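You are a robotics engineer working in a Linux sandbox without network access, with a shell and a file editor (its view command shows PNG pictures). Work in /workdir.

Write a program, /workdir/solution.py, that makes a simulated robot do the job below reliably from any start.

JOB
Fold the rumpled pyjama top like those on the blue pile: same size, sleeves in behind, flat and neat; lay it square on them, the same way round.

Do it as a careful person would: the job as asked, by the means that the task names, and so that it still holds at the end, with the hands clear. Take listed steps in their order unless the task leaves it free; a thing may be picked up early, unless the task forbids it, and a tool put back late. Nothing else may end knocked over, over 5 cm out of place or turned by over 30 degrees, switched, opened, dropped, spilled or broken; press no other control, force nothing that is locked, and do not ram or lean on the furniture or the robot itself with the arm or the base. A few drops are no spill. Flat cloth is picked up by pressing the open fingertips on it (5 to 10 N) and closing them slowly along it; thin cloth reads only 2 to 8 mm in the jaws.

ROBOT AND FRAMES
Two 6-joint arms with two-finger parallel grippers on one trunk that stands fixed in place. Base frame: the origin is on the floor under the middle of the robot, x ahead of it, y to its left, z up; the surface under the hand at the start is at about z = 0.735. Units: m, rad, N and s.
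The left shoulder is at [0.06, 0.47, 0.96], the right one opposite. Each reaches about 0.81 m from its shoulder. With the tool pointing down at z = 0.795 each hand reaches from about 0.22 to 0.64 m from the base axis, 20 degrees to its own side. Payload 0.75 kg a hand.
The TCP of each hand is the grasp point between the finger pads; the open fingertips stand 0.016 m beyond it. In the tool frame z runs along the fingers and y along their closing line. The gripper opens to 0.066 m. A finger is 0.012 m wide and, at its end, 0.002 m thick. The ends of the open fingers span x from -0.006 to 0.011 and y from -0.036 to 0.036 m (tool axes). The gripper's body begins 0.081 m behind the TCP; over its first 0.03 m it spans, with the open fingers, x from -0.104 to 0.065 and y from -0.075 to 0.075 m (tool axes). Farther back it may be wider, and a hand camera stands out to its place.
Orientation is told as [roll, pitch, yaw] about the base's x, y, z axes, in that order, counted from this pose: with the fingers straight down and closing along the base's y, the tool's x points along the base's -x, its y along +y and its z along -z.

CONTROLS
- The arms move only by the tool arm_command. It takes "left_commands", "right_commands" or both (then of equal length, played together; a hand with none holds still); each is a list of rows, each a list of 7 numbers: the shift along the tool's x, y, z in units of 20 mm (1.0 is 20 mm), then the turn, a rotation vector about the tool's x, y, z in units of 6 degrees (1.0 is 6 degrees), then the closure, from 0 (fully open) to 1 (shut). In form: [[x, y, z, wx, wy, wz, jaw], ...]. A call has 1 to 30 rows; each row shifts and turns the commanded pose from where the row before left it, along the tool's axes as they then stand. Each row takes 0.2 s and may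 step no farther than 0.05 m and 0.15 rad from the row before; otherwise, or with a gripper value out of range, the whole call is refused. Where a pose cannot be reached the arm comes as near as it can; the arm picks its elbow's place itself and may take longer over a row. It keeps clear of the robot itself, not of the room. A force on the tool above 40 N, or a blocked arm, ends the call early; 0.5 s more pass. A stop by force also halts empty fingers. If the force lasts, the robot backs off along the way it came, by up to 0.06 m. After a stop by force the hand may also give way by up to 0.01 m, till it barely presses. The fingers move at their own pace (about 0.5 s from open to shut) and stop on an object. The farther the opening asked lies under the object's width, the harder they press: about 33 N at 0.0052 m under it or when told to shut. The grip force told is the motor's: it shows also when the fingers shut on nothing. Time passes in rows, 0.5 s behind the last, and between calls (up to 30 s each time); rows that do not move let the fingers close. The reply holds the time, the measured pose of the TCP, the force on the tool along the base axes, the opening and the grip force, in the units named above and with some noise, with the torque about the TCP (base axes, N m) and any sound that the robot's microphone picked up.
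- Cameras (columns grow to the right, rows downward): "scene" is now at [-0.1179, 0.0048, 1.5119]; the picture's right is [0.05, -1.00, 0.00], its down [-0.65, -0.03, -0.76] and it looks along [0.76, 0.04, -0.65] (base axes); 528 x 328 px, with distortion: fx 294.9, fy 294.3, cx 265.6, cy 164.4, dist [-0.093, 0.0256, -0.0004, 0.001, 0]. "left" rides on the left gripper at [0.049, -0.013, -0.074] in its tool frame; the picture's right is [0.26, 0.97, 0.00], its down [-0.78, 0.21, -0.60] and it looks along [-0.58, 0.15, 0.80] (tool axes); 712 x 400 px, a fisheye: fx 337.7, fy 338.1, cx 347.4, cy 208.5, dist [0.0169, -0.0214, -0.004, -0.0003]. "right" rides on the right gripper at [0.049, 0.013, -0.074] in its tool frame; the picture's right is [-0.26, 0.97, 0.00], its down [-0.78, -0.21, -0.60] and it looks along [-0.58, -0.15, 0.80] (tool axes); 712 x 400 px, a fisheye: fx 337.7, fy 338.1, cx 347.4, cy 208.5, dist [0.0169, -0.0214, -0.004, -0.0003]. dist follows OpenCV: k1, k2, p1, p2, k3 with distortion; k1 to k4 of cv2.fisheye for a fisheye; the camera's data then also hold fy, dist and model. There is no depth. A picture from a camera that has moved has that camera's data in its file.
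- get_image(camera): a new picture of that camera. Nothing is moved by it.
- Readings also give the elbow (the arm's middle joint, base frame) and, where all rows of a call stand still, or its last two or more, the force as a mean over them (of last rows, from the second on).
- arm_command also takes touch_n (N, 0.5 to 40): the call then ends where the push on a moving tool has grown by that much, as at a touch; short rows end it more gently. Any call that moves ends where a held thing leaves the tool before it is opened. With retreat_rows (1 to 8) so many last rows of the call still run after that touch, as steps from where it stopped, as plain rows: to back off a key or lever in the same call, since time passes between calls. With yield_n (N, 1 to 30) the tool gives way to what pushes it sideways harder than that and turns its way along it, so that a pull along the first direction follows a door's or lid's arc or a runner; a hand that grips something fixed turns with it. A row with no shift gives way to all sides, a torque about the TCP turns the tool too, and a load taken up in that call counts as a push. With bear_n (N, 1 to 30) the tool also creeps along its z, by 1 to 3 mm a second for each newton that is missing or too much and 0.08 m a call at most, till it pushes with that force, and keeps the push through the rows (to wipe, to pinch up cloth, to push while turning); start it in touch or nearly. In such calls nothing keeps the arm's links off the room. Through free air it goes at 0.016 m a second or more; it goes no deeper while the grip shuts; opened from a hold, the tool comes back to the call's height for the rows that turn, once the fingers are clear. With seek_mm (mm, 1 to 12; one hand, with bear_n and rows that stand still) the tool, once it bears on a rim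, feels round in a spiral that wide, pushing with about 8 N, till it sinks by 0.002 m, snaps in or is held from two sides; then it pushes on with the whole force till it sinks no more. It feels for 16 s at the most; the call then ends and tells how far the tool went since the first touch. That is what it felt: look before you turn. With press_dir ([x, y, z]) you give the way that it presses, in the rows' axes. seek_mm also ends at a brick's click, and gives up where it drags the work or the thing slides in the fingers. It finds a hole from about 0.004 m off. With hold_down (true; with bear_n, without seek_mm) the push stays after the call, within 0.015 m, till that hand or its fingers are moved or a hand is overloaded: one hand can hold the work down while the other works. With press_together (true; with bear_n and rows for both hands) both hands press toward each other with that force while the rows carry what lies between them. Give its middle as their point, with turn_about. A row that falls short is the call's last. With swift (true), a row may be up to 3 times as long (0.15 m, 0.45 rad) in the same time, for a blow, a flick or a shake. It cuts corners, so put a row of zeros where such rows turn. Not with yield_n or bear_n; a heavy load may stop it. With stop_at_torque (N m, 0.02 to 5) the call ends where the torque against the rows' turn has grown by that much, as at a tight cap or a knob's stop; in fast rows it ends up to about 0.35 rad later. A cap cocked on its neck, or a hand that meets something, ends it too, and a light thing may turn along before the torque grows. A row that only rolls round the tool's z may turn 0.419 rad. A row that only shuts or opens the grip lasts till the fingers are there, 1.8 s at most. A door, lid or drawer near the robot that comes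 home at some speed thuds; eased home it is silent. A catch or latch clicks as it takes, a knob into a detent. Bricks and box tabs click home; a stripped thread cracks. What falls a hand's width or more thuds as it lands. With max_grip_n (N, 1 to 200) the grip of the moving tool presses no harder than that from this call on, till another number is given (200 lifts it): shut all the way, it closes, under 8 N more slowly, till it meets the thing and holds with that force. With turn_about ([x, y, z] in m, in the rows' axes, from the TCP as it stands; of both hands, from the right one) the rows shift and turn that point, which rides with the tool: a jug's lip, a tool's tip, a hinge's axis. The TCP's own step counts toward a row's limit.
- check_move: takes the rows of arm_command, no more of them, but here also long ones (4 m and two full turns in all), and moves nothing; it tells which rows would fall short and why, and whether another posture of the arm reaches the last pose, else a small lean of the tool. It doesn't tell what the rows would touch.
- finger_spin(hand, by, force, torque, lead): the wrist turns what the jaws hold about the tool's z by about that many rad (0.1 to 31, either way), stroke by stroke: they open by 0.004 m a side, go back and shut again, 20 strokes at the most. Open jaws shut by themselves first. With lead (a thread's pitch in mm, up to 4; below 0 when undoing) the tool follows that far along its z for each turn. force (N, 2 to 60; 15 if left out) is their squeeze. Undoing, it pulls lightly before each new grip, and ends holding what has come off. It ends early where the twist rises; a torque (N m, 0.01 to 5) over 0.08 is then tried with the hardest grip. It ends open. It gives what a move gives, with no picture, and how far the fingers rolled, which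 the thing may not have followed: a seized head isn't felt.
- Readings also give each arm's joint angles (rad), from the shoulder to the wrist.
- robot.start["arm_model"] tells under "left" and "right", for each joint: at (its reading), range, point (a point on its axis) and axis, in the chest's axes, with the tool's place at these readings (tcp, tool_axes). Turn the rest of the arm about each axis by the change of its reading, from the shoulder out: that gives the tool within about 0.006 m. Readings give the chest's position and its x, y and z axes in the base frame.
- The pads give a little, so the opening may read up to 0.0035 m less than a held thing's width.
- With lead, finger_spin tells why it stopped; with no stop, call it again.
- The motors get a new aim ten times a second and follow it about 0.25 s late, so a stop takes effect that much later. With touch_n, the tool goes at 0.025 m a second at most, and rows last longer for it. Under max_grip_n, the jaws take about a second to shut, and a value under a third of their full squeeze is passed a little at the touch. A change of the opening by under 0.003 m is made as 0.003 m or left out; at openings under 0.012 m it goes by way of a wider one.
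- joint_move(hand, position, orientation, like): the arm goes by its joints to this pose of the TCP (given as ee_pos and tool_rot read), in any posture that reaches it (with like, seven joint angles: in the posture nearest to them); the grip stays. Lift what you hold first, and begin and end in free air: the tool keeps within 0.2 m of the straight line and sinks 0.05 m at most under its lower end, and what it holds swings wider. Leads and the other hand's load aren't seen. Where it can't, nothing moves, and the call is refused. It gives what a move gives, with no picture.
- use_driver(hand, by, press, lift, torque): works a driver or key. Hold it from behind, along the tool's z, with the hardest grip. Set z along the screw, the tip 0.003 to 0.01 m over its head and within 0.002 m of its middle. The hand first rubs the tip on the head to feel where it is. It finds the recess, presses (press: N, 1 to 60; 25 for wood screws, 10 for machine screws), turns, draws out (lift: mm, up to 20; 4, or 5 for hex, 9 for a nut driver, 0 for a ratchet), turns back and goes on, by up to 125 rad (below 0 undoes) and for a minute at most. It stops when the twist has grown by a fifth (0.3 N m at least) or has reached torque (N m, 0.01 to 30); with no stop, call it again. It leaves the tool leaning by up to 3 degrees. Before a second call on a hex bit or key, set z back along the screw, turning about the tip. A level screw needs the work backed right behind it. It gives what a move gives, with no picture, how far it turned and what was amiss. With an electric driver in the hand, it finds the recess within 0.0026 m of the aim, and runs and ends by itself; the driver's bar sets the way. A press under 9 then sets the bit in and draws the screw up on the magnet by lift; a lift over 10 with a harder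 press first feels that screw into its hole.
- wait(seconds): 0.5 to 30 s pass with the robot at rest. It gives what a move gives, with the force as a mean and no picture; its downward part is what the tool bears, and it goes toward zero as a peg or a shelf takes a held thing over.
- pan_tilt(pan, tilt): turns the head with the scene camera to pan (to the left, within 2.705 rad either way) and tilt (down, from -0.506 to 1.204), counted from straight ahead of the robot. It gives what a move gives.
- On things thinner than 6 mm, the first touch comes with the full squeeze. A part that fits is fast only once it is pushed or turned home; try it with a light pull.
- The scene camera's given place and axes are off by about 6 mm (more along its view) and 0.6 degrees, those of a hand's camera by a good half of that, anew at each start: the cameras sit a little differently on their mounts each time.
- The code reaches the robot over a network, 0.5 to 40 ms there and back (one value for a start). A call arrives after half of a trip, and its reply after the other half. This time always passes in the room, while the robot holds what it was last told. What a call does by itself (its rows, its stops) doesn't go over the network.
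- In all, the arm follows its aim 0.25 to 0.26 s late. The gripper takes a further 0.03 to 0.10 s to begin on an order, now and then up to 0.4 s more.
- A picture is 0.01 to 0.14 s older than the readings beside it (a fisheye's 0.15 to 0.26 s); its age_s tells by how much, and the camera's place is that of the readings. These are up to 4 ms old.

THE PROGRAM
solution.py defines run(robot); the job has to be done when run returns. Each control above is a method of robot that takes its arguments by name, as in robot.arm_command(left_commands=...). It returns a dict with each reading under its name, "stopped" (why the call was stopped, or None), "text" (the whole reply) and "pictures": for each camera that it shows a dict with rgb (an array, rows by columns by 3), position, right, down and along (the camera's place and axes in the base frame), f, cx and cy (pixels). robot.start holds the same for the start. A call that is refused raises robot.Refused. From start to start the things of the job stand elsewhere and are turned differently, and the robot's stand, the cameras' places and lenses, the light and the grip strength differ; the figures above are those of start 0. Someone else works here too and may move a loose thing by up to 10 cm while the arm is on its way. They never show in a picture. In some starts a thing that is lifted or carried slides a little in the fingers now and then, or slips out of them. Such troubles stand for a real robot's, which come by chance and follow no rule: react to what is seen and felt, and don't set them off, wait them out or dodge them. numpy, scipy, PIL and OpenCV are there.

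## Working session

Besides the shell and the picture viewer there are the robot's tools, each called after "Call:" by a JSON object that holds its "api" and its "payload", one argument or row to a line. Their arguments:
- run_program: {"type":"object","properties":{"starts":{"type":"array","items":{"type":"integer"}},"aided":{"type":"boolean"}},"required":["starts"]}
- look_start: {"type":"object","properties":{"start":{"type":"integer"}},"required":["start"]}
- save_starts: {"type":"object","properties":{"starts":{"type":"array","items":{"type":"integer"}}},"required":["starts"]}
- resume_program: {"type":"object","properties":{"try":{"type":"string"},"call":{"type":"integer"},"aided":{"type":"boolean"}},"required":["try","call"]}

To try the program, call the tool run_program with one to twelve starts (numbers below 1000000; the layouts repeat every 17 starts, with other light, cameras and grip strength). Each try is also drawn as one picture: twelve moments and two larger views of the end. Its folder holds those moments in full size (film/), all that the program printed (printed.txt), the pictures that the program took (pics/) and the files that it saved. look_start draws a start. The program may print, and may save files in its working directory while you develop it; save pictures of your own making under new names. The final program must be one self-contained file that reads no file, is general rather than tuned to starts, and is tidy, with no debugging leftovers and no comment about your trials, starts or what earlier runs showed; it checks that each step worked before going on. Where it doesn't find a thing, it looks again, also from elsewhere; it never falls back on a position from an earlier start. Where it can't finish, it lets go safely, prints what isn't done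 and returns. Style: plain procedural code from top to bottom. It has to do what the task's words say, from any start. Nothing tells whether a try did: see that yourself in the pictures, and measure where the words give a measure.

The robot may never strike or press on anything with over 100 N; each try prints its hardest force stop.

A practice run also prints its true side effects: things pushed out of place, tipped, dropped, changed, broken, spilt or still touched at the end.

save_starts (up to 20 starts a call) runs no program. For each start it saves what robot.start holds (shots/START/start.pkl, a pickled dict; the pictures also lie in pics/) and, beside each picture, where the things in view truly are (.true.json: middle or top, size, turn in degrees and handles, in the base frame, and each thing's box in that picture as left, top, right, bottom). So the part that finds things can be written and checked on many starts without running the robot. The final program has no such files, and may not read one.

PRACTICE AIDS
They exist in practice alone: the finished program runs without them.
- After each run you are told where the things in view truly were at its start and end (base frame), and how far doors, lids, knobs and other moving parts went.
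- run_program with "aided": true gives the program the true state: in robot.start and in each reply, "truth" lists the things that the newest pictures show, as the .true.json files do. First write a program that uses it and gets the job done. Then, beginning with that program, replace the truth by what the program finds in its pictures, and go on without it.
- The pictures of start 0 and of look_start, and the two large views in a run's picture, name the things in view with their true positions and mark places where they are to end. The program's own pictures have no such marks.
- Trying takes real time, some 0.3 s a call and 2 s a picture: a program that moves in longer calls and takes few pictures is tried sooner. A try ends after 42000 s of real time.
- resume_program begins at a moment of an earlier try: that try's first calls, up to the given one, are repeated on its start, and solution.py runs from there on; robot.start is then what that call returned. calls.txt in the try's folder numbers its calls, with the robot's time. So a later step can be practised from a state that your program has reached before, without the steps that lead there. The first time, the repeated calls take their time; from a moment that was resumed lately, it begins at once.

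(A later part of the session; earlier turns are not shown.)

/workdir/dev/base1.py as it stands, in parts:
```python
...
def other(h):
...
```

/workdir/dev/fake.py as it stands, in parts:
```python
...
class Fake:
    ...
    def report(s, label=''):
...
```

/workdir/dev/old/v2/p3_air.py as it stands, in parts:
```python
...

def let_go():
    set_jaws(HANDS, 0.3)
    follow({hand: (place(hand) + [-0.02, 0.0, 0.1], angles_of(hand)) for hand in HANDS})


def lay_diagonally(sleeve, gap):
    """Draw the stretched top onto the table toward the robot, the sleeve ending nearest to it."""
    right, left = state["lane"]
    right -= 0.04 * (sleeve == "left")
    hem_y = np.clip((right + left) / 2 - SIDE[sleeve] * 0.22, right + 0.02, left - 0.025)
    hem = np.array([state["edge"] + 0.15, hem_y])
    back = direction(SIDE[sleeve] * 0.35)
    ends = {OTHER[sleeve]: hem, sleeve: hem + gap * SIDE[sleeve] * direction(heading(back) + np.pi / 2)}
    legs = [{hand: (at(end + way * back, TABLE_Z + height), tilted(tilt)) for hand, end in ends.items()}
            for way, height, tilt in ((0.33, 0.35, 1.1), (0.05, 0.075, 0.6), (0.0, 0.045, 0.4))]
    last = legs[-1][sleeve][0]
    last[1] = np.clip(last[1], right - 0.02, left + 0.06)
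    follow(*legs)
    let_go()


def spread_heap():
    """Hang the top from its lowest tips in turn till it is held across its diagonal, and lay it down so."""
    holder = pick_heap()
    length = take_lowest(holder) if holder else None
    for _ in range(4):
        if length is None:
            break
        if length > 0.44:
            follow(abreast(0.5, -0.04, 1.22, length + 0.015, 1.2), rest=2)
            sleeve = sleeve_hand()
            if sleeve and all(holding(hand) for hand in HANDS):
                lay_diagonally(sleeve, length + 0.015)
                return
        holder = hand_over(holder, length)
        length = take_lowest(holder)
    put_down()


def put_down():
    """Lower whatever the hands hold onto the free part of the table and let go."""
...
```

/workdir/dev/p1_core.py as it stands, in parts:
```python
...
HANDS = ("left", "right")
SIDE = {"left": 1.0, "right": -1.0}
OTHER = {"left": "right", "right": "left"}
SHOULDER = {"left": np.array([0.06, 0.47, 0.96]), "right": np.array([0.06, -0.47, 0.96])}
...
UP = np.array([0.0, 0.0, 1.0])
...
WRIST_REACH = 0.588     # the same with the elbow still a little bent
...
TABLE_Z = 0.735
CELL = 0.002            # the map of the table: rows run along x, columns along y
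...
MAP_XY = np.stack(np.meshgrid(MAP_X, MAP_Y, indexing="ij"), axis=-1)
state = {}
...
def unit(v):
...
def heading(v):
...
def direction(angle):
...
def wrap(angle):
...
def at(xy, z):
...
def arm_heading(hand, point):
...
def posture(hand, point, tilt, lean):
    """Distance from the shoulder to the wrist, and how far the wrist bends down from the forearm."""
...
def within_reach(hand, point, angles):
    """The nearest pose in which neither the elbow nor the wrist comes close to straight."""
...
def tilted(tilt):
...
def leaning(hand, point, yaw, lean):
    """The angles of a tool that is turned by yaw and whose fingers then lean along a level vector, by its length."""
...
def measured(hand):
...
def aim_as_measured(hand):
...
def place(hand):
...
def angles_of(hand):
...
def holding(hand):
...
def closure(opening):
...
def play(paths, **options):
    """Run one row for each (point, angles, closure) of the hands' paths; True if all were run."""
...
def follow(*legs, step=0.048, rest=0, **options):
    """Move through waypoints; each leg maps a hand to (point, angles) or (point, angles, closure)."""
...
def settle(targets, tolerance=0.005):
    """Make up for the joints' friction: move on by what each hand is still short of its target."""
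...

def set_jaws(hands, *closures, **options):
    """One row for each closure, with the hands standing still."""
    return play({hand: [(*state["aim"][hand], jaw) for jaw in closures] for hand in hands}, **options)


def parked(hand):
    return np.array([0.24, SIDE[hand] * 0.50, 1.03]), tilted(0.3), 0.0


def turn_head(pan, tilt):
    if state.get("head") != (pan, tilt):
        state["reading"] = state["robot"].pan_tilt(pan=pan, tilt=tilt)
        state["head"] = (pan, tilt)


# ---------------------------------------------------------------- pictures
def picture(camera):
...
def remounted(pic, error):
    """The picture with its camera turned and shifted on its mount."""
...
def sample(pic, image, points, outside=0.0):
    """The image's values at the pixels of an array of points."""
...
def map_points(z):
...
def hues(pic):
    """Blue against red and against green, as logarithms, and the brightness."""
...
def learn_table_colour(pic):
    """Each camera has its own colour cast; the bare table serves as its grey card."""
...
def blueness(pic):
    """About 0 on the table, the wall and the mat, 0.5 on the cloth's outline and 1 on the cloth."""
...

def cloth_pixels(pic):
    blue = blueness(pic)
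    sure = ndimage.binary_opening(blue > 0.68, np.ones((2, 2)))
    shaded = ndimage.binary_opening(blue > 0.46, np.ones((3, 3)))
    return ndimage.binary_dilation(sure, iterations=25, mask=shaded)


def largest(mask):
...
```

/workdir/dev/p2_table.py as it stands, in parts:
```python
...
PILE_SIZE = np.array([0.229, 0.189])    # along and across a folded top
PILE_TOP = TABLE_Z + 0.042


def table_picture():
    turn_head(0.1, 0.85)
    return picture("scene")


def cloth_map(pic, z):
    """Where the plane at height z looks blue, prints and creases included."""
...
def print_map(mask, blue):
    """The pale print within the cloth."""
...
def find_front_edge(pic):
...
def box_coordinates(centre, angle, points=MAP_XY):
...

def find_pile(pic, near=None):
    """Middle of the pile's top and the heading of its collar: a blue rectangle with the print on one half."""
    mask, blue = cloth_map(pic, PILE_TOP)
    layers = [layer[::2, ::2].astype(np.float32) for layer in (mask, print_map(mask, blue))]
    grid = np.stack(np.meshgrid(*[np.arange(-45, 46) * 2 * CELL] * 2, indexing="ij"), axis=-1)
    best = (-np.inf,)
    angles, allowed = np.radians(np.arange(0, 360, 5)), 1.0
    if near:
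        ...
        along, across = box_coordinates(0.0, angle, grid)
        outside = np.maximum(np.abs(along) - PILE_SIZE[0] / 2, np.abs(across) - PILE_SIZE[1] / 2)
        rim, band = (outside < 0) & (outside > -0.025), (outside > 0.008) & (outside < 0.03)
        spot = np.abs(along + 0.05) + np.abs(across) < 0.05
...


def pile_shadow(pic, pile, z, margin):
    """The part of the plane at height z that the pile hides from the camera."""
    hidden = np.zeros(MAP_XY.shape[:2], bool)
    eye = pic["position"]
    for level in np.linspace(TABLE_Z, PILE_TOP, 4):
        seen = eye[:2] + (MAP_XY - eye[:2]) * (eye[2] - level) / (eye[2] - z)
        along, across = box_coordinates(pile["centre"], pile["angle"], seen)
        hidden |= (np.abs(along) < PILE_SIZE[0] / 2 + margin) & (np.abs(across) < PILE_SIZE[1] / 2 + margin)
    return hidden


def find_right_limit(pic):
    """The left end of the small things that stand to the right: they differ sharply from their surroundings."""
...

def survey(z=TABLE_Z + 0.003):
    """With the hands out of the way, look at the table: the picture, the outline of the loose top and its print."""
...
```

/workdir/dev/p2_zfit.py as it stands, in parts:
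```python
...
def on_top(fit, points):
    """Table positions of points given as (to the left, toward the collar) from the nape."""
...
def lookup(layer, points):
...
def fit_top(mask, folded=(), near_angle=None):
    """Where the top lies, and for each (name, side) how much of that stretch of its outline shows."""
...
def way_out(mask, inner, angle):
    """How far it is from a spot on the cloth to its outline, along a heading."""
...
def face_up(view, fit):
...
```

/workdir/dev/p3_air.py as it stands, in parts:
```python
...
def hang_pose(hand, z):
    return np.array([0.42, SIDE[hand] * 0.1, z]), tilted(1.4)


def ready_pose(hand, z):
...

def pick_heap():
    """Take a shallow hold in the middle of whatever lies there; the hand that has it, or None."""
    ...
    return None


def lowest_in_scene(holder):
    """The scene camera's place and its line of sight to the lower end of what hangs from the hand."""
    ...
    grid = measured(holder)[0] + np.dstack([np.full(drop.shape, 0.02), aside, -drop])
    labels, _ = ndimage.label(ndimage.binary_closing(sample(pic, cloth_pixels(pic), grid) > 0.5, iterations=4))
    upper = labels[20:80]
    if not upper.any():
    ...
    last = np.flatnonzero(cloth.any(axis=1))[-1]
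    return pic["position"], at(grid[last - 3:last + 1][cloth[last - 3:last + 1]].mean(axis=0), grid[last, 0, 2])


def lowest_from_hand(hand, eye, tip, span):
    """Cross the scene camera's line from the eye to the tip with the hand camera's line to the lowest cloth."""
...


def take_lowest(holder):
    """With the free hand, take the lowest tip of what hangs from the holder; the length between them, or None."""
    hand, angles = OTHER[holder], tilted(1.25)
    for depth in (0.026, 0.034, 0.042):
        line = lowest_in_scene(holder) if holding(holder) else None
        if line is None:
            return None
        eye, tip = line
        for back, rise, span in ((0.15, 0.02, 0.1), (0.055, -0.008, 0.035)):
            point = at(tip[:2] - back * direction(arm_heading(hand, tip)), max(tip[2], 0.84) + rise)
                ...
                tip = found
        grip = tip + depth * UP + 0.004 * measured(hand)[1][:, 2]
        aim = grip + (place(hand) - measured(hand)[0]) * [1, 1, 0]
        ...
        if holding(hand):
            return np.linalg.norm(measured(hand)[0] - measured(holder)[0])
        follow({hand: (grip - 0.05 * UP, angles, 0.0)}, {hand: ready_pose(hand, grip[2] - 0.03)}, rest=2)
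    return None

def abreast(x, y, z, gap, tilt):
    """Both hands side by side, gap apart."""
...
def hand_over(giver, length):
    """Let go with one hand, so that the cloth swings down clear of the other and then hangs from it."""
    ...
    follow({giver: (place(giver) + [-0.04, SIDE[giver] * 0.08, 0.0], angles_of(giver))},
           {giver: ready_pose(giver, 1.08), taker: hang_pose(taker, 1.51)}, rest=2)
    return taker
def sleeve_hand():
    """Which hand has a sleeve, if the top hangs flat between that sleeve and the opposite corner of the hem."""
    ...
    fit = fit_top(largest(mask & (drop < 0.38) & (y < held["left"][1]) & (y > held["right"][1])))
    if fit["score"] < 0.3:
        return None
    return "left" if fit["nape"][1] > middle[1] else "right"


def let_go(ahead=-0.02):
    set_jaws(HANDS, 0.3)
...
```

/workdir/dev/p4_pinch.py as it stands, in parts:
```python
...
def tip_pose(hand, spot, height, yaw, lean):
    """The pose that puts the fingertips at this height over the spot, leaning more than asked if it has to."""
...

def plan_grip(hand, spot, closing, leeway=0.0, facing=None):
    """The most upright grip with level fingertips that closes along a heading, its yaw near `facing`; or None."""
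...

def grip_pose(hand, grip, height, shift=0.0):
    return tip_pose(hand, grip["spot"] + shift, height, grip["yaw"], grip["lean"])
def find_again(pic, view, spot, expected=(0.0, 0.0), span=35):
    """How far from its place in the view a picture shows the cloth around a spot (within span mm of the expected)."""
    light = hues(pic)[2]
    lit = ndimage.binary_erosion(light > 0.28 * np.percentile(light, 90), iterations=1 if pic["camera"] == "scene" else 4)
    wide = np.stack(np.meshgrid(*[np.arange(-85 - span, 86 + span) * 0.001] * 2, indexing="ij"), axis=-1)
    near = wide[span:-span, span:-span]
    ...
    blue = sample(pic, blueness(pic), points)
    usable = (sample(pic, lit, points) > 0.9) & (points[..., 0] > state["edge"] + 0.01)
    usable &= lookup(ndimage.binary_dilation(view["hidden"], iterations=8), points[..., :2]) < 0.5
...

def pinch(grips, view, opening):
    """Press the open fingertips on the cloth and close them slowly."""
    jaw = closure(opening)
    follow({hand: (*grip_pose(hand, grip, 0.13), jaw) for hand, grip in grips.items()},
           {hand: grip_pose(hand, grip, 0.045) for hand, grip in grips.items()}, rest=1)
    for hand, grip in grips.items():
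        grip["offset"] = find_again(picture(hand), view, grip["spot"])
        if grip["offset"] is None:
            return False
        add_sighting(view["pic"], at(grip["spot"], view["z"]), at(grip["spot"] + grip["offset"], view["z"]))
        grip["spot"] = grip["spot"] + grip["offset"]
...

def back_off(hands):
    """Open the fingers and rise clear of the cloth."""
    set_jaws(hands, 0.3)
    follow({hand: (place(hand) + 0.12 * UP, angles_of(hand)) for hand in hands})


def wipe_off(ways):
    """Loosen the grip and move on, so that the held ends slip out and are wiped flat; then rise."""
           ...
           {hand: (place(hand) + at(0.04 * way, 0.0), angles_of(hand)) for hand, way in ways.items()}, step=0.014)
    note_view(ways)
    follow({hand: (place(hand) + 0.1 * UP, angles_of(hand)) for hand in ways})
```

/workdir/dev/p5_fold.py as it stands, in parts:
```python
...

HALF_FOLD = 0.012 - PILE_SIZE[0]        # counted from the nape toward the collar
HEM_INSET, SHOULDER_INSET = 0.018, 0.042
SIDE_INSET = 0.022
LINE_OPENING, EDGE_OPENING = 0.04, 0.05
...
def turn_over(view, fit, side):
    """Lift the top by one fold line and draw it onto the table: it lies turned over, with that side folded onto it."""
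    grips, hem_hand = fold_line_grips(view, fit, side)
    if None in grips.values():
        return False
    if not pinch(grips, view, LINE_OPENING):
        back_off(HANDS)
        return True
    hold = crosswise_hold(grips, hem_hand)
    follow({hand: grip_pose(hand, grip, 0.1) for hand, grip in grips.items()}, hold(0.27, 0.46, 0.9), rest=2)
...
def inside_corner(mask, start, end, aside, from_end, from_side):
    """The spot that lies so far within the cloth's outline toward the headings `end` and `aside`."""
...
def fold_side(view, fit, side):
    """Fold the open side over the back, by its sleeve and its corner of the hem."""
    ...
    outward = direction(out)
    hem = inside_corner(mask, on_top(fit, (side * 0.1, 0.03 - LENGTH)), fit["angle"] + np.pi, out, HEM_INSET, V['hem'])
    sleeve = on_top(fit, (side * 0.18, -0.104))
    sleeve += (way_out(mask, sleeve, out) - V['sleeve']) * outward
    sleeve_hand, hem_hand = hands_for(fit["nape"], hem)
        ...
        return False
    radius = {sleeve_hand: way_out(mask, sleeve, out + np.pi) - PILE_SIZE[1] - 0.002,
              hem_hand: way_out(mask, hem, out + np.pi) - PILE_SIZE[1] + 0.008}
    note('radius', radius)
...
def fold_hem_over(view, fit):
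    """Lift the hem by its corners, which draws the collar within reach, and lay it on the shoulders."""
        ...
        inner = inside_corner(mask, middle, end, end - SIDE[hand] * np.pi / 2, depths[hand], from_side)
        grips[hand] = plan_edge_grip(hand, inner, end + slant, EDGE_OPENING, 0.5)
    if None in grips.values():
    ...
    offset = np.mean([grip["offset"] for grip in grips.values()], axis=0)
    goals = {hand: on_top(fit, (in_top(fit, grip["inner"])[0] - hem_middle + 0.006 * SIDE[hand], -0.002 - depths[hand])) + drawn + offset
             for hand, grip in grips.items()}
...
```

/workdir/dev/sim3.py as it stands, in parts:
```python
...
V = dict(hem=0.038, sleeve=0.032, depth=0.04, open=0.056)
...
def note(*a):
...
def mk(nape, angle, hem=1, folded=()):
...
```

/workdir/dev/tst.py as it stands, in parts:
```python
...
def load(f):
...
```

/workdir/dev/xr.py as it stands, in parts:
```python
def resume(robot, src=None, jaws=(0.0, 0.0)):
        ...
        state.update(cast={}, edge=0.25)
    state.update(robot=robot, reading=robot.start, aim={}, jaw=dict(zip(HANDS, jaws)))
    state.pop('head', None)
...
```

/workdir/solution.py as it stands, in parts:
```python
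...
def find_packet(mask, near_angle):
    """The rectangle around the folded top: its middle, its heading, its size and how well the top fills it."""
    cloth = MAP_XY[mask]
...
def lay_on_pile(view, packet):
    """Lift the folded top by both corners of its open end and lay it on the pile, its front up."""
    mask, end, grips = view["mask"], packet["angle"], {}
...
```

```bash
cd /workdir/dev; mkdir -p old/v5; cp p*.py old/v5/; python3 - <<'E'
def sub(f, a, b, n=1):
    s=open(f).read()
    assert s.count(a)>=1, (f, a)
    open(f,'w').write(s.replace(a,b) if n==0 else s.replace(a,b,n))

# ---- core
sub('p1_core.py','''def set_jaws(''','''def rise(hands, height, shift=(0.0, 0.0)):
    """Go up; a stop on the way is only the joints' friction, so go on after it."""
    goals = {hand: (place(hand) + at(shift, height), angles_of(hand)) for hand in hands}
    if not follow(goals):
        follow(goals)


def set_jaws(''')
sub('p1_core.py','''def cloth_pixels(pic):''','''def lit_pixels(pic):
    """All but the robot's own black parts and deep shade."""
    light = hues(pic)[2]
    return ndimage.binary_erosion(light > 0.28 * np.percentile(light, 90), iterations=1 if pic["camera"] == "scene" else 4)


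def cloth_pixels(pic):''')

# ---- table
s=open('p2_table.py').read()
s=s[:s.index('def survey(')]+'''def locate_pile(pic):
    """Look for the pile near its last place, then anywhere; True if it was found."""
    for near in (state["pile"], None):
        pile = find_pile(pic, near)
        note('pile', pile)
        if pile["score"] > 0.8:
            state["pile"] = pile
            return True
    return False


def survey(z=TABLE_Z + 0.003):
    """With the hands out of the way, look at the table: the picture, the outline of the loose top and its print."""
    park()
    for pan in (0.1, 0.4, -0.2):
        pic = table_picture(pan)
        first = remounted(state.setdefault("first_picture", pic), state["mount"])
        state["edge"] = find_front_edge(first)
        if not locate_pile(pic) and not state["pile"]:
            continue
        mask, blue = cloth_map(pic, z)
        hidden = pile_shadow(pic, state["pile"], z, 0.012)
        mask = largest(ndimage.binary_opening(mask & ~hidden, np.ones((3, 3))))
        if state["stacked"] or mask.sum() * CELL ** 2 > 0.008:
            corners = PILE_SIZE / 2 * [[1, 1], [1, -1], [-1, 1], [-1, -1]] @ direction(np.pi / 2 - state["pile"]["angle"])
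            state["lane"] = (find_right_limit(first), state["pile"]["centre"][1] + corners.min())
            return {"pic": pic, "mask": mask, "print": print_map(mask, blue), "hidden": hidden, "z": z}
    return None
'''
s=s.replace('''def table_picture():
    turn_head(0.1, 0.85)
''','''def pile_top():
    return PILE_TOP + THICKNESS * state["stacked"]


def table_picture(pan=0.1):
    turn_head(pan, 0.85)
''').replace('''PILE_TOP = TABLE_Z + 0.042
''','''PILE_TOP = TABLE_Z + 0.042
THICKNESS = 0.013                       # of the freshly folded top
''').replace("cloth_map(pic, PILE_TOP)","cloth_map(pic, pile_top())").replace("np.linspace(TABLE_Z, PILE_TOP, 4)","np.linspace(TABLE_Z, pile_top(), 4)")
s=s.replace('''def find_pile(''','''def beyond_folded_top(along, across):
    return np.maximum(np.abs(along) - PILE_SIZE[0] / 2, np.abs(across) - PILE_SIZE[1] / 2)


def find_pile(''').replace("outside = np.maximum(np.abs(along) - PILE_SIZE[0] / 2, np.abs(across) - PILE_SIZE[1] / 2)\n        rim","outside = beyond_folded_top(along, across)\n        rim")
s=s.replace('''        along, across = box_coordinates(pile["centre"], pile["angle"], seen)
        hidden |= (np.abs(along) < PILE_SIZE[0] / 2 + margin) & (np.abs(across) < PILE_SIZE[1] / 2 + margin)
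''','''        hidden |= beyond_folded_top(*box_coordinates(pile["centre"], pile["angle"], seen)) < margin
''')
open('p2_table.py','w').write(s)
sub('p1_core.py','''def parked(hand):
    return np.array([0.24, SIDE[hand] * 0.50, 1.03]), tilted(0.3), 0.0
''','''def parked(hand):
    return np.array([0.24, SIDE[hand] * 0.50, 1.03]), tilted(0.3), 0.0


def park():
    for _ in range(3):
        if all(np.linalg.norm(place(hand) - parked(hand)[0]) < 0.001 for hand in HANDS):
            return
        follow({hand: parked(hand) for hand in HANDS})
''')

# ---- air
s=open('p3_air.py').read()
s=s.replace('''    return np.array([0.42, SIDE[hand] * 0.1, z]), tilted(1.4)''','''    return np.array([0.4, 0.05 if hand == "left" else -0.1, z]), tilted(1.4)''')
a=s.index('def pick_heap'); b=s.index('def lowest_in_scene')
s=s[:a]+'''def grab(hand, spot, z):
    """Shut the fingers on loose cloth at this height and lift it a little; True if they hold it."""
    point = at(spot, z + 0.004)
    angles = within_reach(hand, point + 0.05 * UP, tilted(0.0))[1]
    follow({hand: (point + 0.13 * UP, angles)}, {hand: (point + 0.03 * UP, angles)}, {hand: (point, angles)})
    set_jaws([hand], 0.35, 0.7, 1.0)
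    rise([hand], 0.15)
    if not holding(hand):
        set_jaws([hand], 0.0)
    return holding(hand)


def pick_heap():
    """Take a shallow hold in the middle of whatever lies there; the hand that has it, or None."""
    for height in (0.033, 0.013, 0.0):
        view = survey(TABLE_Z + 0.006 + height / 2)
        if view is None:
            continue
        depth = ndimage.distance_transform_edt(view["mask"])
        spot = MAP_XY[np.unravel_index(depth.argmax(), depth.shape)]
        hand = "left" if np.linalg.norm(spot - SHOULDER["left"][:2]) < 0.7 or spot[1] > 0 else "right"
        if grab(hand, spot, TABLE_Z + height):
            follow({hand: hang_pose(hand, 1.4), OTHER[hand]: ready_pose(OTHER[hand], 1.12)})
            return hand
    return None


'''+s[b:]
s=s.replace('''    labels, _ = ndimage.label(ndimage.binary_closing(sample(pic, cloth_pixels(pic), grid) > 0.5, iterations=4))
''','''    eye = pic["position"]
    behind = eye[:2] + (grid - eye)[..., :2] * (eye[2] - PILE_TOP) / np.maximum(eye[2] - grid[..., 2:], 0.01)
    clear = lookup(pile_shadow(pic, state["pile"], PILE_TOP, 0.02), behind) < 0.5
    labels, _ = ndimage.label(ndimage.binary_closing(sample(pic, cloth_pixels(pic), grid) > 0.5, iterations=4) & clear)
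''').replace('''    return pic["position"], at(grid[last - 3''','''    return eye, at(grid[last - 3''')
s=s.replace('''def lowest_from_hand(''','''def lowest_at_rest(holder):
    """The same, once the cloth has stopped swinging."""
    tips = []
    for _ in range(8):
        line = lowest_in_scene(holder) if holding(holder) else None
        if line is None:
            return None
        tips.append(line[1])
        if len(tips) > 2 and np.ptp(tips[-3:], axis=0).max() < 0.012:
            break
        state["reading"] = state["robot"].wait(seconds=0.5)
    return line[0], np.mean(tips[-3:], axis=0)


def lowest_from_hand(''')
s=s.replace('''        line = lowest_in_scene(holder) if holding(holder) else None
        if line is None:
            return None
        eye, tip = line
''','''        line = lowest_at_rest(holder)
        if line is None:
            return None
        eye, tip = line
''').replace("for depth in (0.026, 0.034, 0.042):","for depth in (0.026, 0.032, 0.04):").replace("0.004 * measured(hand)[1][:, 2]","0.008 * measured(hand)[1][:, 2]")
s=s.replace('''            return np.linalg.norm(measured(hand)[0] - measured(holder)[0])
''','''            return hands_apart()
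''').replace('''def take_lowest(''','''def hands_apart():
    return np.linalg.norm(measured("left")[0] - measured("right")[0])


def take_lowest(''')
s=s.replace("hang_pose(taker, 1.51)}, rest=2)","hang_pose(taker, 1.5)})")
s=s.replace('''    if fit["score"] < 0.3:
        return None
    return "left" if fit["nape"][1] > middle[1] else "right"
''','''    note('hanging', fit['score'], fit['nape'], np.degrees(fit['angle']))
    if fit["score"] < 0.3 or abs(np.sin(fit["angle"])) < 0.5:
        return None
    return "left" if fit["nape"][1] > middle[1] else "right"
''')
a=s.index('def let_go')
s=s[:a]+'''def let_go():
    set_jaws(HANDS, 0.3)
    rise(HANDS, 0.1, (-0.02, 0.0))


def lay_diagonally(gap):
    """Draw the stretched top onto the table toward the robot, with the hem to the left and the sleeve to the right."""
    right, left = state["lane"]
    hem = np.array([state["edge"] + 0.15, np.clip((right + left) / 2 + 0.22, right + 0.02, left - 0.025)])
    back = direction(-0.35)
    ends = {"left": hem, "right": hem + gap * direction(heading(back) - np.pi / 2)}
    legs = [{hand: (at(end + way * back, TABLE_Z + height), tilted(tilt)) for hand, end in ends.items()}
            for way, height, tilt in ((0.33, 0.35, 1.1), (0.05, 0.075, 0.6), (0.0, 0.045, 0.4))]
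    last = legs[-1]["right"][0]
    last[1] = max(last[1], right - 0.02)
    follow(*legs)
    let_go()


def put_down():
    """Lower whatever the hands hold onto the free part of the table and let go."""
    holders = [hand for hand in HANDS if holding(hand)]
    if holders:
        poses = abreast(state["edge"] + 0.17, np.mean(state["lane"]), TABLE_Z + 0.1,
                        min(hands_apart(), 0.3) * (len(holders) - 1), 0.5)
        follow({hand: (at(pose[0], max(place(hand)[2], 1.1)), tilted(0.9)) if hand in holders else parked(hand)
                for hand, pose in poses.items()}, {hand: poses[hand] for hand in holders})
        set_jaws(holders, 0.0)
        rise(holders, 0.12)


def spread_heap():
    """Hang the top from its lowest tips in turn till it is held across its diagonal, and lay it down so."""
    holder = pick_heap()
    for _ in range(5 if holder else 0):
        length = take_lowest(holder)
        if length is None:
            break
        if length > 0.38:
            follow(abreast(0.5, -0.04, 1.22, min(length + 0.06, 0.495), 1.2), rest=2)
            if not all(holding(hand) for hand in HANDS):
                break
            sleeve = sleeve_hand() if hands_apart() > 0.425 else None
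            if sleeve == "right":
                lay_diagonally(hands_apart() + 0.012)
                return True
            if sleeve == "left":        # the wrong way round: leave the hem on top for the left hand to find
                hand_over("left", length)
                break
        holder = hand_over(holder, length)
    put_down()
    return False
'''
open('p3_air.py','w').write(s)

# ---- pinch
s=open('p4_pinch.py').read()
a=s.index('def plan_grip'); b=s.index('def grip_pose')
s=s[:a]+'''def plan_grip(hand, spot, closing, leeway=0.0, facing=None, dip=0.0):
    """The most upright grip that closes along a heading, the fingertip on that side lower by the angle `dip`; or None."""
    point, radial = at(spot, TABLE_Z + 0.035), arm_heading(hand, spot)
    facing = radial if facing is None else facing
    grips = []
    for miss in np.linspace(-leeway, leeway, 11):
        yaw, out = facing + wrap(2 * (closing + np.pi / 2 - facing)) / 2 + miss, direction(closing + miss)
        for pitch in np.arange(0.0, 0.75, 0.02) * np.sign(np.cos(yaw - radial)):
            lean = pitch * direction(yaw) - dip * out
            if posture(hand, point, *leaning(hand, point, yaw, lean)[:2])[0] < WRIST_REACH - 0.008:
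                grips.append({"spot": np.array(spot), "yaw": yaw, "lean": lean, "out": out, "dip": dip,
                              "cost": pitch ** 2 + miss ** 2})
                break
    return min(grips, key=lambda grip: grip["cost"], default=None)


def plan_edge_grip(hand, inner, out, opening, leeway=0.0, facing=None, dip=0.0):
    """A grip with one fingertip on the inner spot and the other beyond the cloth's edge, toward the heading `out`."""
    grip = plan_grip(hand, inner + opening / 2 * direction(out), out, leeway, facing, dip)
    return grip and dict(grip, spot=inner + opening / 2 * grip["out"], inner=inner)


'''+s[b:]
s=s.replace('''    light = hues(pic)[2]
    lit = ndimage.binary_erosion(light > 0.28 * np.percentile(light, 90), iterations=1 if pic["camera"] == "scene" else 4)
''','').replace("sample(pic, lit, points)","sample(pic, lit_pixels(pic), points)")
s=s.replace('''    follow({hand: (place(hand) + 0.12 * UP, angles_of(hand)) for hand in hands})
''','''    rise(hands, 0.12)
''').replace('''    follow({hand: (place(hand) + 0.1 * UP, angles_of(hand)) for hand in ways})
''','''    rise(ways, 0.1)
''').replace("    note_view(ways)\n","")
s=s.replace('''def pinch(grips, view, opening):
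    """Press the open fingertips on the cloth and close them slowly."""
    jaw = closure(opening)
''','''def press_and_close(grips, view, opening):
    jaw = closure(opening)
''').replace('''def back_off(hands):
    """Open the fingers and rise clear of the cloth."""
    set_jaws(hands, 0.3)
    rise(hands, 0.12)
''','''def pinch(grips, view, opening):
    """Press the open fingertips on the cloth and close them slowly; rise again unless both hands have it."""
    if None in grips.values():
        return False
    if press_and_close(grips, view, opening):
        return True
    let_go()
    return False
''')
open('p4_pinch.py','w').write(s)

# ---- fold
s=open('p5_fold.py').read()
s=s.replace('''    if None in grips.values():
        return False
''','').replace('''        back_off(HANDS)
        return True
''','''        return False
''')
s=s.replace("V['hem']","0.038").replace("V['sleeve']","0.032")
s=s.replace('''HALF_FOLD = 0.012 - PILE_SIZE[0]        # counted from the nape toward the collar
''','''HEM_SHORT = 0.018       # of the nape, where the hem is laid
''').replace("-0.002 - depths[hand]","-HEM_SHORT - depths[hand]")
s=s.replace("plan_edge_grip(hand, inner, end + slant, EDGE_OPENING, 0.5)","plan_edge_grip(hand, inner, end + slant, EDGE_OPENING, 0.5, dip=0.1)")
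s=s.replace("- PILE_SIZE[1] - 0.002,","- PILE_SIZE[1] + 0.001,").replace("- PILE_SIZE[1] + 0.008}","- PILE_SIZE[1] + 0.011}")
open('p5_fold.py','w').write(s)
E
cat > p6_pile.py <<'E'


# ---------------------------------------------------------------- onto the pile

PACKET_OPENING, PACKET_DEPTH = 0.06, 0.046
PRINT_BACK = 0.05       # from the middle of a folded top to its print


def find_packet(mask, near_angle):
    """The rectangle around the folded top: its middle, its heading, its size and how well the top fills it."""
    cloth = MAP_XY[mask]
    boxes = []
    for angle in near_angle + np.radians(np.arange(-40, 41)):
        ends = np.percentile(np.stack(box_coordinates(0.0, angle, cloth)), [1, 99], axis=1)
        size = (ends[1] - ends[0]) / 0.98
        middle = ends.mean(axis=0) @ np.stack([direction(angle), direction(angle + np.pi / 2)])
        boxes.append({"centre": middle, "angle": angle, "size": size, "fill": len(cloth) * CELL ** 2 / size.prod()})
    return max(boxes, key=lambda box: box["fill"])


def print_centre(pic, box, z):
    """The middle of the pale print on a folded top that lies at height z; None if it doesn't show."""
    near = box["centre"] - PRINT_BACK * direction(box["angle"])
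    grid = np.stack(np.meshgrid(*[np.arange(-80, 81) * 0.001] * 2, indexing="ij"), axis=-1)
    points = np.dstack([near + grid, np.full(grid.shape[:2], z)])
    blue, light = sample(pic, blueness(pic), points), sample(pic, hues(pic)[2], points)
    if (blue > 0.7).mean() < 0.2:
        return None
    pale = (blue < 0.6) & (light > 1.15 * np.median(light[blue > 0.7]))
    labels, _ = ndimage.label(pale)
    pale &= ~np.isin(labels, np.hstack([labels[0], labels[-1], labels[:, 0], labels[:, -1]]))
    if pale.sum() < 700:
        return None
    corners = cv2.minAreaRect(np.argwhere(largest(ndimage.binary_closing(pale, iterations=4))).astype(np.float32))
    return near + (np.array(corners[0]) - 80) * 0.001


def still_there(box, z):
    """Whether a folded top still lies where it was seen, as far as the arm leaves it in view."""
    pic = picture("scene")
    inside = beyond_folded_top(*box_coordinates(box["centre"], box["angle"]))
    rim = (np.abs(inside + 0.027) < 0.007) & (sample(pic, lit_pixels(pic), map_points(z)) > 0.9)
    bare = sample(pic, blueness(pic), map_points(z))[rim] < 0.25
    note('bare', bare.sum(), len(bare))
    return bare.sum() <= 0.12 * len(bare)


def out_of_place(box, goal, distance, angle):
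    return np.linalg.norm(box["centre"] - goal["centre"]) > distance or abs(wrap(box["angle"] - goal["angle"])) > angle


def slide(hand, box, top, goal):
    """Press the open fingertips on the middle of a flat thing and move it over the table; False if it has gone."""
    spot, turn = box["centre"], wrap(goal["angle"] - box["angle"])
    way = goal["centre"] - spot + 0.016 * unit(goal["centre"] - spot)       # the hand and the thing lag behind
    turn += 0.1 * np.tanh(turn / 0.1)
    yaw = (arm_heading(hand, spot) + arm_heading(hand, spot + way) - turn) / 2

    def pose(share, height):
        return (*tip_pose(hand, spot + share * way, top - TABLE_Z + height, yaw + share * turn, (0.0, 0.0)), 0.0)
    follow({hand: pose(0.0, 0.1)}, {hand: pose(0.0, 0.012)})
    found = still_there(box, top)
    if found:
        count = int(max(np.linalg.norm(way) / 0.02, abs(turn) / 0.09)) + 1
        shares = np.append(np.zeros(5), np.linspace(0, 1, min(count + 1, 25)))
        play({hand: [pose(share, 0.012) for share in shares]}, bear_n=9.0)
        aim_as_measured(hand)
    rise([hand], 0.11)
    return found


def slide_pile(goal):
    moved = slide("left", state["pile"], pile_top(), goal)
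    if moved:
        state["home"] = state["home"] or state["pile"]
        state["pile"] = goal
    return moved


def return_pile():
    """Slide the pile back to where it stood; True if it is seen there."""
    for _ in range(4):
        park()
        seen = locate_pile(table_picture())
        if not state["home"] or not out_of_place(state["pile"], state["home"], 0.028, 0.25):
            state["home"] = None
            return seen
        slide_pile(state["home"])
    park()
    return False


def lay_on_pile(view, packet):
    """Lift the folded top by both corners of its open end and lay it on the pile, its front up."""
    mask, end, grips = view["mask"], packet["angle"], {}
    middle = packet["centre"] + 0.06 * direction(end)
    for hand in HANDS:
        inner = inside_corner(mask, middle, end, end - SIDE[hand] * np.pi / 2, PACKET_DEPTH, SIDE_INSET + 0.004)
        grips[hand] = plan_edge_grip(hand, inner, end, PACKET_OPENING, 0.3, SIDE[hand] * np.pi / 2, dip=0.26)
    if not pinch(grips, view, PACKET_OPENING):
        return False
    note_view(HANDS)
    pile = state["pile"]
    ahead, aside, turn = direction(pile["angle"]), direction(pile["angle"] + np.pi / 2), wrap(pile["angle"] - end - np.pi)
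    held = {hand: box_coordinates(packet["centre"], end, grip["inner"]) for hand, grip in grips.items()}
    hanging = packet["size"][0] / 2 + np.mean([along for along, _ in held.values()])

    def over_pile(way, height):
        poses = {}
        for hand, grip in grips.items():
            along, across = held[hand]
            spot = pile["centre"] + grip["offset"] + (along + way) * ahead - (across - 0.003 * SIDE[hand]) * aside
            poses[hand] = tip_pose(hand, spot, PILE_TOP - TABLE_Z + height, grip["yaw"] + turn,
                                   0.05 * direction(arm_heading(hand, spot)))
        return poses
    follow(*[{hand: grip_pose(hand, grip, height, -way * direction(end)) for hand, grip in grips.items()}
             for way, height in ((0.02, 0.08), (0.08, hanging + 0.1))], step=0.035)
    if all(holding(hand) for hand in HANDS):
        follow(over_pile(0.01 - hanging, hanging + 0.06), step=0.03, rest=2)
    if not all(holding(hand) for hand in HANDS):
        put_down()
        return False
    note_view()
    last = over_pile(-0.006, 0.02)
    follow(over_pile(0.005 - hanging, hanging + 0.005), over_pile(-0.13, 0.145), over_pile(-0.035, 0.05), last, step=0.025)
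    settle({hand: point for hand, (point, _) in last.items()})
    note_view()
    wipe_off({hand: ahead for hand in HANDS})
    return True


def lies_square(pile_print):
    """Whether the top on the pile shows its print over the pile's own, and nothing of it sticks out."""
    park()
    pic, pile = table_picture(), state["pile"]
    spot = print_centre(pic, pile, pile_top())
    stray = cloth_map(pic, pile_top())[0] & ~pile_shadow(pic, pile, pile_top(), 0.018)
    stray = ndimage.binary_opening(stray, np.ones((3, 3))).sum() * CELL ** 2
    note('square', spot, pile_print, stray)
    return spot is not None and np.abs(box_coordinates(pile_print, pile["angle"], spot)).max() < 0.022 and stray < 0.0003


def take_off_pile():
    """Lift a badly laid top off the pile and put it down beside it."""
    for height in (0.004, -0.004):
        if grab("right", state["pile"]["centre"], PILE_TOP + height):
            follow({"right": (at(place("right"), 1.25), tilted(1.0))})
            put_down()
            state["stacked"] = False
            return True
    return False
E
cat > p8_begin.py <<'E'


# ---------------------------------------------------------------- the job

COLLAR_RIGHT = -np.pi / 2
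NEAR, FAR = -1, 1       # the sides of a top whose collar points to the right


def begin(robot):
    state.clear()
    state.update(robot=robot, reading=robot.start, cast={}, aim={}, jaw={hand: 0.0 for hand in HANDS},
                 mount=np.zeros(6), sightings=[], pile=None, home=None, stacked=False)
    for hand in HANDS:
        aim_as_measured(hand)
    for camera, pic in robot.start["pictures"].items():
        learn_table_colour(dict(pic, camera=camera))


def widths_along(view, fit):
    spots = on_top(fit, [(0.0, -way) for way in (0.05, 0.13, 0.21, 0.3, 0.39)])
    return np.array([sum(way_out(view["mask"], spot, fit["angle"] + side * np.pi / 2) for side in (NEAR, FAR)) for spot in spots])


def fold_sides():
    """Turn the spread top over till it lies face down with one side folded in, then fold in the other."""
    turned = False
    for _ in range(7):
        view = survey()
        if view is None:
            return None
        fit = fit_top(view["mask"], (NEAR,) if turned else (), COLLAR_RIGHT + 0.3 * (not turned))
        tell(fit)
        shows = fit["shows"]
        if min(shows["shoulder", FAR], shows["sleeve", FAR], shows["side", FAR]) < 0.4:
            return None
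        ready = turned and fit["score"] > 0.8 and min(shows["side", NEAR], shows["hem", NEAR], shows["hem", FAR]) > 0.7
        note('ready', ready, 'up', face_up(view, fit))
        if not ready or face_up(view, fit):
            turned = turn_over(view, fit, FAR) or turned
        elif fold_side(view, fit, FAR):
            return fit["angle"]
    return None


def fold_in_half(angle):
    """Check the strip that the folded sides leave, and fold it in half; the heading of its collar, or None."""
    for _ in range(3):
        view = survey()
        if view is None:
            return None
        fit = fit_top(view["mask"], (NEAR, FAR), angle)
        widths = widths_along(view, fit)
        tell(fit); note('widths', widths)
        if fit["score"] < 0.7 or np.abs(widths - PILE_SIZE[1]).max() > 0.022:
            return None
        if fold_hem_over(view, fit):
            return fit["angle"]
    return None


def stack(angle):
    """Bring the folded top and the pile side by side, where both hands reach them, and lay the one on the other."""
    for _ in range(8):
        view = survey(TABLE_Z + 0.008)
        if view is None:
            return False
        packet = find_packet(view["mask"], angle)
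        if packet["fill"] < 0.88 or (np.abs(packet["size"] - PILE_SIZE) > [0.028, 0.024]).any():
            return False
        angle = packet["angle"]
        beside = {"centre": np.array([state["edge"] + 0.165, -0.14]), "angle": np.pi}
        close = {"centre": np.array([state["edge"] + 0.135, 0.105]), "angle": 0.0}
        if out_of_place(packet, beside, 0.035, 0.25):
            if slide("right", packet, TABLE_Z + 0.01, beside):
                angle = beside["angle"]
        elif out_of_place(state["pile"], close, 0.035, 0.25):
            slide_pile(close)
        else:
            state["print"] = print_centre(view["pic"], state["pile"], PILE_TOP)
            if lay_on_pile(view, packet):
                state["stacked"] = True
                return True
    return False


def finish(angle):
    return angle is not None and stack(angle) and lies_square(state["print"])


def run(robot):
    begin(robot)
    done = False
    for attempt in range(V['attempts']):
        if state["stacked"] and not take_off_pile():
            break
        if state["home"]:
            return_pile()
        angle = fold_sides() if spread_heap() else None
        if angle is not None:
            angle = fold_in_half(angle)
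        done = finish(angle)
        if done or state['reading']['t'] > V['time']:
            break
    back = return_pile()
    if not done:
        print("Not done: the top does not lie neatly folded on the pile.")
    if not back:
        print("Not done: the pile is not seen back in its place.")
E
cat > xt.py <<'E'


TRACE = ['pick_heap', 'lowest_from_hand', 'take_lowest', 'sleeve_hand', 'spread_heap', 'find_again', 'pinch', 'find_packet', 'turn_over', 'fold_side', 'fold_hem_over', 'lay_on_pile', 'slide', 'return_pile']
def note_view(hands=()):
    picture('scene')
    for h in hands: picture(h)
def tell(fit):
    note('fit', f"{fit['score']:.2f}", fit['nape'], round(np.degrees(fit['angle'])), fit['scale'], ' '.join(f'{k[0][:3]}{k[1]}:{v:.1f}' for k, v in sorted(fit['shows'].items())), 'lane', np.array(state['lane']), 'mount', state['mount'])
import os as _os
def ticket(variants):
    for k in range(100):
        try:
            _os.mkdir(f'/tmp/tickets/{k}'); break
        except FileExistsError: pass
        except Exception as e:
            print('ticket', e); k = 0; break
    print('variant', k, variants[k % len(variants)])
    return variants[k % len(variants)]
E
sed -i "s/state.update(robot=robot, reading=robot.start, aim={}, jaw=dict(zip(HANDS, jaws)))/state.update(robot=robot, reading=robot.start, aim={}, jaw=dict(zip(HANDS, jaws)))\n    state.setdefault('home', None); state.setdefault('stacked', False)/" xr.py
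cat fake.py sim3.py
```

```text
"""Kinematic stand-in for the robot: checks rows, reach and timing offline."""
import pickle, numpy as np
from scipy.spatial.transform import Rotation
DOWN = np.diag([-1.0, 1.0, -1.0])
class Fake:
    class Refused(Exception): pass
    def __init__(s, start=0):
        s.start = pickle.load(open(f'/workdir/shots/{start}/start.pkl', 'rb'))
        s.r = dict(s.start); s.t = 0
        s.P = {h: (np.array(s.start[h + '_ee_pos']), Rotation.from_euler('xyz', s.start[h + '_tool_rot']).as_matrix() @ DOWN) for h in ('left', 'right')}
        s.trace = []
    def arm_command(s, **k):
        for h in s.P:
            rows = k.get(h + '_commands')
            if not rows: continue
            assert len(rows) <= 30
            p, R = s.P[h]
            for r in rows:
                d, w = np.array(r[:3]) * 0.02, np.array(r[3:6]) * np.radians(6)
                f = 3 if k.get('swift') else 1
                assert np.linalg.norm(d) <= 0.05 * f and np.linalg.norm(w) <= 0.15 * f and 0 <= r[6] <= 1, (d, w, r)
                p = p + R @ d; R = R @ Rotation.from_rotvec(w).as_matrix()
                sh = np.array([0.06, 0.47 if h == 'left' else -0.47, 0.96])
                assert np.linalg.norm(p - 0.2 * R[:, 2] - sh) < 0.595
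                w = p - 0.2 * R[:, 2] - sh; d = np.linalg.norm(w); el = np.arcsin(w[2] / d); al = np.arccos(d / 0.606)
                u = w[:2] / np.linalg.norm(w[:2])
                elbow = sh + 0.306 * np.append(u * np.cos(el + al), np.sin(el + al))
                fore = (w + sh - elbow) / np.linalg.norm(w + sh - elbow)
                n = np.array([-u[1], u[0], 0]); dn = np.cross(n, fore); t = R[:, 2]
                q4 = np.arctan2(t @ np.cross(fore, dn), t @ dn); n2 = Rotation.from_rotvec(q4 * fore).apply(n)
                q6 = np.arctan2(np.cross(n2, R[:, 1]) @ t, n2 @ R[:, 1])
                box = np.array([[x, y, z] for x in (-0.115, 0.065) for y in (-0.075, 0.075) for z in (-0.081, -0.13)]) @ R.T + p
                s.trace.append(dict(h=h, t=round(s.t, 1), p=p, elbow=abs(elbow[1]), q5=np.arccos(fore @ t), q4=abs(q4), q6=abs(q6), low=box[:, 2].min() - 0.735, wall=box[:, 1].max(), d=d, q2=el + al))
            s.P[h] = p, R; n = len(rows)
            s.r[h + '_ee_pos'] = list(p); s.r[h + '_tool_rot'] = list(Rotation.from_matrix(R @ DOWN).as_euler('xyz'))
            s.r[h + '_width'] = max(0.003, 0.066 * (1 - rows[-1][6]))
        s.t += 0.2 * n + 0.5
        s.r.update(t=s.t, stopped=None, text='')
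        return dict(s.r)
    def pan_tilt(s, **k): s.t += 1; return dict(s.r)
    def get_image(s, camera): return dict(s.r, pictures=s.start['pictures'])
    def report(s, label=''):
        out = []
        for k, f in (('elbow', max), ('q5', min), ('q4', max), ('q6', max), ('low', min), ('wall', max), ('q2', max)):
            if s.trace:
                r = f(s.trace, key=lambda r: r[k]); out.append(f"{k}={r[k]:.3f}{r['h'][0]}@{r['t']}")
        print(label.ljust(26), 't', round(s.t, 1), *out); s.trace = []
exec(open('/workdir/dev/tst.py').read()); exec(open('/workdir/dev/fake.py').read())
V = dict(hem=0.038, sleeve=0.032, depth=0.04, open=0.056)
def note_view(*a): pass
def note(*a):
    if VERB: print('   ', *a)
def find_again(pic, view, spot, expected=(0.0, 0.0), span=35): return np.array(expected)
def add_sighting(*a): pass
def poly(fit, folded):
    im = np.zeros(MAP_XY.shape[:2], np.uint8)
    cv2.fillPoly(im, [cellxy(on_top(fit, [(s * a, b) for s in (1, -1) for (a, b), _ in half_shape(s, folded)[::s]]))], 1); return im > 0
def mk(nape, angle, hem=1, folded=()):
    fit = dict(nape=np.array(nape), angle=np.radians(angle), scale=np.ones(2), shows={('hem', 1): hem, ('hem', -1): hem})
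    return dict(mask=poly(fit, folded), pic={}, z=0.738), fit
def park(): follow({h: parked(h) for h in HANDS})
_pg = plan_grip
def plan_grip(*a, **k):
    g = _pg(*a, **k)
    if VERB: print('   grip', a[0], a[1], None if g is None else (round(np.degrees(g['yaw'])), g['lean'], round(np.degrees(heading(g['out'])))), 'closing', round(np.degrees(a[2])))
    return g
VERB = len(sys.argv) > 1
for edge, y in ((0.25, -0.25), (0.30, -0.24)):
    R = Fake(); begin(R); state.update(edge=edge, lane=(-0.3, 0.25)); park(); R.trace = []
    print('==', edge, y)
    view, fit = mk((edge + 0.04 + 0.095, y), -90, folded=(-1,))
    r = fold_side(view, fit, 1); park(); R.report(f'side {r}')
    view, fit = mk((edge + 0.04 + 0.095, y), -90, folded=(-1, 1))
    r = fold_hem_over(view, fit); park(); R.report(f'hem {r}')
    c = np.array([edge + 0.155, -0.13])
    slide('right', np.array([edge + 0.135, -0.04]), 0.745, c, -np.pi / 2); park(); R.report('slide')
    slide('left', np.array([0.58, 0.3]), PILE_TOP, np.array([edge + 0.13, 0.09]), -0.5); park(); R.report('fetch')
    state['pile'] = dict(centre=np.array([edge + 0.13, 0.09]), angle=0.0)
    a, b = box_coordinates(c, np.pi)
    view['mask'] = (np.abs(a) < 0.1145) & (np.abs(b) < 0.0945)
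    r = lay_on_pile(view, dict(centre=c, angle=np.pi, size=PILE_SIZE)); park(); R.report(f'lay {r}')
```

```bash
cd /workdir/dev; python3 - <<'E'
s=open('sim3.py').read()
s=s.replace("def park(): follow({h: parked(h) for h in HANDS})\n","def still_there(*a): return True\n")
s=s.replace("slide('right', np.array([edge + 0.135, -0.04]), 0.745, c, -np.pi / 2)","slide('right', dict(centre=np.array([edge + 0.125, -0.04]), angle=-np.pi/2), 0.745, dict(centre=c, angle=np.pi))")
s=s.replace("slide('left', np.array([0.58, 0.3]), PILE_TOP, np.array([edge + 0.13, 0.09]), -0.5); park(); R.report('fetch')","""A, B = dict(centre=np.array([0.59, 0.27]), angle=0.5), dict(centre=np.array([edge + 0.135, 0.105]), angle=0.0)
    slide('left', A, PILE_TOP, B); park(); R.report('fetch'); slide('left', B, PILE_TOP+.013, A); park(); R.report('return')""")
s=s.replace("edge + 0.155, -0.13","edge + 0.165, -0.14").replace("edge + 0.13, 0.09","edge + 0.145, 0.115")
s+="""    view, fit = mk((edge + 0.04 + 0.095, y), -90, folded=(-1,))
    r = turn_over(view, fit, 1); park(); R.report(f'turn {r}')
    follow({'left': hang_pose('left', 1.4), 'right': ready_pose('right', 1.12)}); follow(abreast(0.5, -0.04, 1.22, 0.495, 1.2)); lay_diagonally(0.48); park(); R.report('diag')
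    follow({'left': (*hang_pose('left', 1.5), 1.0)}); put_down(); park(); R.report('put')
    take_off_pile(); park(); R.report('off')
"""
open('sim3.py','w').write(s)
E
python3 sim3.py; python3 - <<'E'
exec(open('tst.py').read())
def note(*a): print(*a)
run='/workdir/runs/027_start10'
state.update(pickle.load(open(run+'/state.pkl','rb'))); state.update(stacked=False, home=None)
P=lambda n: remounted(load(f'{run}/pics/{n}.png'),state['mount'])
locate_pile(P('144_scene'))
pp=print_centre(P('144_scene'),state['pile'],PILE_TOP); print(pp, box_coordinates(state['pile']['centre'],state['pile']['angle'],pp))
state['stacked']=True
def park(): pass
def table_picture(): return P('168_scene')
print(lies_square(pp)); print(print_centre(P('159_scene'),state['pile'],0.79)); locate_pile(P('168_scene'))
run='/workdir/runs/026_start10'; state['stacked']=False
for n,box,z in (('134_scene',dict(centre=np.array([.384,.108]),angle=0),.777),('134_scene',dict(centre=np.array([.384,.148]),angle=0),.777),('134_scene',dict(centre=np.array([.424,.108]),angle=0),.777),('127_scene',dict(centre=np.array([.426,-.111]),angle=3.07),.745),('127_scene',dict(centre=np.array([.426,-.161]),angle=3.07),.745)):
    picture=lambda c: P(n)
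    still_there(box,z)
E
```

```text
== 0.25 -0.25
side True                  t 19.5 elbow=0.533r@16.2 q5=0.515r@13.7 q4=0.943r@13.7 q6=0.967l@6.2 low=0.059r@13.7 wall=0.588l@16.2 q2=2.201l@16.2
hem True                   t 39.6 elbow=0.552r@19.5 q5=0.439l@36.1 q4=0.397r@24.7 q6=1.934r@30.5 low=0.027l@33.5 wall=0.588l@36.1 q2=2.210r@19.5
slide                      t 52.4 elbow=0.512r@39.6 q5=0.952r@43.5 q4=0.000r@50.1 q6=0.725r@39.6 low=0.127r@43.5 wall=0.588l@50.1 q2=2.203r@50.1
fetch                      t 63.6 elbow=0.509l@60.9 q5=1.050l@55.3 q4=0.000r@60.9 q6=0.042l@55.3 low=0.159l@52.4 wall=0.588l@60.9 q2=2.203r@60.9
return                     t 74.8 elbow=0.507l@63.6 q5=1.063l@63.6 q4=0.000r@72.3 q6=0.047l@66.7 low=0.164l@63.6 wall=0.588l@72.3 q2=2.203r@72.3
lay True                   t 98.2 elbow=0.537l@74.8 q5=0.429r@79.8 q4=0.507r@79.8 q6=2.926r@79.8 low=0.081l@79.8 wall=0.588l@94.7 q2=2.201r@94.7
turn True                  t 117.4 elbow=0.548l@114.1 q5=0.411r@108.4 q4=0.887r@108.4 q6=1.013r@105.5 low=0.091l@108.4 wall=0.588l@114.1 q2=2.203r@114.1
diag                       t 130.8 elbow=0.548r@128.3 q5=0.262l@122.4 q4=0.000r@122.4 q6=0.000r@128.3 low=0.103l@122.4 wall=0.588l@128.3 q2=2.220r@128.3
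put                        t 143.7 elbow=0.534l@130.8 q5=0.276l@134.9 q4=0.000r@134.9 q6=0.000r@134.9 low=0.148l@134.9 wall=0.588l@140.4 q2=2.210l@130.8
off                        t 160.5 elbow=0.528r@143.7 q5=0.527r@152.5 q4=0.000r@143.7 q6=0.000r@143.7 low=0.102r@143.7 wall=0.588l@152.5 q2=2.201r@157.4
== 0.3 -0.24
side True                  t 19.5 elbow=0.523r@16.2 q5=0.517r@13.7 q4=0.854r@13.7 q6=1.139l@7.1 low=0.050r@7.1 wall=0.588l@16.2 q2=2.201l@16.2
hem True                   t 40.0 elbow=0.544r@19.5 q5=0.310l@36.5 q4=0.374r@24.9 q6=1.963r@30.9 low=0.011l@33.9 wall=0.588l@36.5 q2=2.208r@19.5
slide                      t 53.0 elbow=0.506r@40.0 q5=1.038r@40.0 q4=0.000l@50.5 q6=0.729r@40.0 low=0.127r@40.0 wall=0.588l@50.5 q2=2.203r@50.5
fetch                      t 64.0 elbow=0.503l@61.3 q5=1.102l@53.0 q4=0.000l@61.3 q6=0.079l@60.2 low=0.159l@55.9 wall=0.588l@61.3 q2=2.203r@61.3
return                     t 75.0 elbow=0.500l@64.0 q5=1.086l@64.0 q4=0.000l@64.0 q6=0.082l@64.0 low=0.164l@67.1 wall=0.588l@72.5 q2=2.203r@72.5
lay True                   t 98.2 elbow=0.529l@75.0 q5=0.464r@79.8 q4=0.539l@82.7 q6=2.735l@82.7 low=0.067r@92.1 wall=0.588l@94.7 q2=2.201r@94.7
turn True                  t 117.6 elbow=0.533l@114.3 q5=0.407r@108.4 q4=1.532l@108.4 q6=1.046r@105.5 low=0.091l@108.4 wall=0.588l@114.3 q2=2.201r@114.3
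diag                       t 130.8 elbow=0.542r@117.6 q5=0.261l@122.6 q4=0.000r@122.6 q6=0.000r@122.6 low=0.102l@122.6 wall=0.588l@128.5 q2=2.214r@117.6
put                        t 143.5 elbow=0.534l@130.8 q5=0.288l@134.9 q4=0.000l@134.9 q6=0.000l@134.9 low=0.148l@134.9 wall=0.588l@140.2 q2=2.210l@130.8
off                        t 160.5 elbow=0.523r@143.5 q5=0.429r@150.4 q4=0.000l@152.5 q6=0.000l@152.5 low=0.088r@143.5 wall=0.588l@152.5 q2=2.201l@152.5
pile {'score': np.float32(1.0775928), 'centre': array([0.384, 0.108]), 'angle': np.float64(0.0)}
[0.336 0.105] (np.float64(-0.048249992370605455), np.float64(-0.0027500000000000055))
square [0.344 0.112] [0.336 0.105] 0.0
True
[0.347 0.113]
pile {'score': np.float32(1.420953), 'centre': array([0.388, 0.104]), 'angle': np.float64(0.0)}
bare 0 1797
bare 786 1594
bare 171 1673
bare 0 1488
bare 755 1423
```

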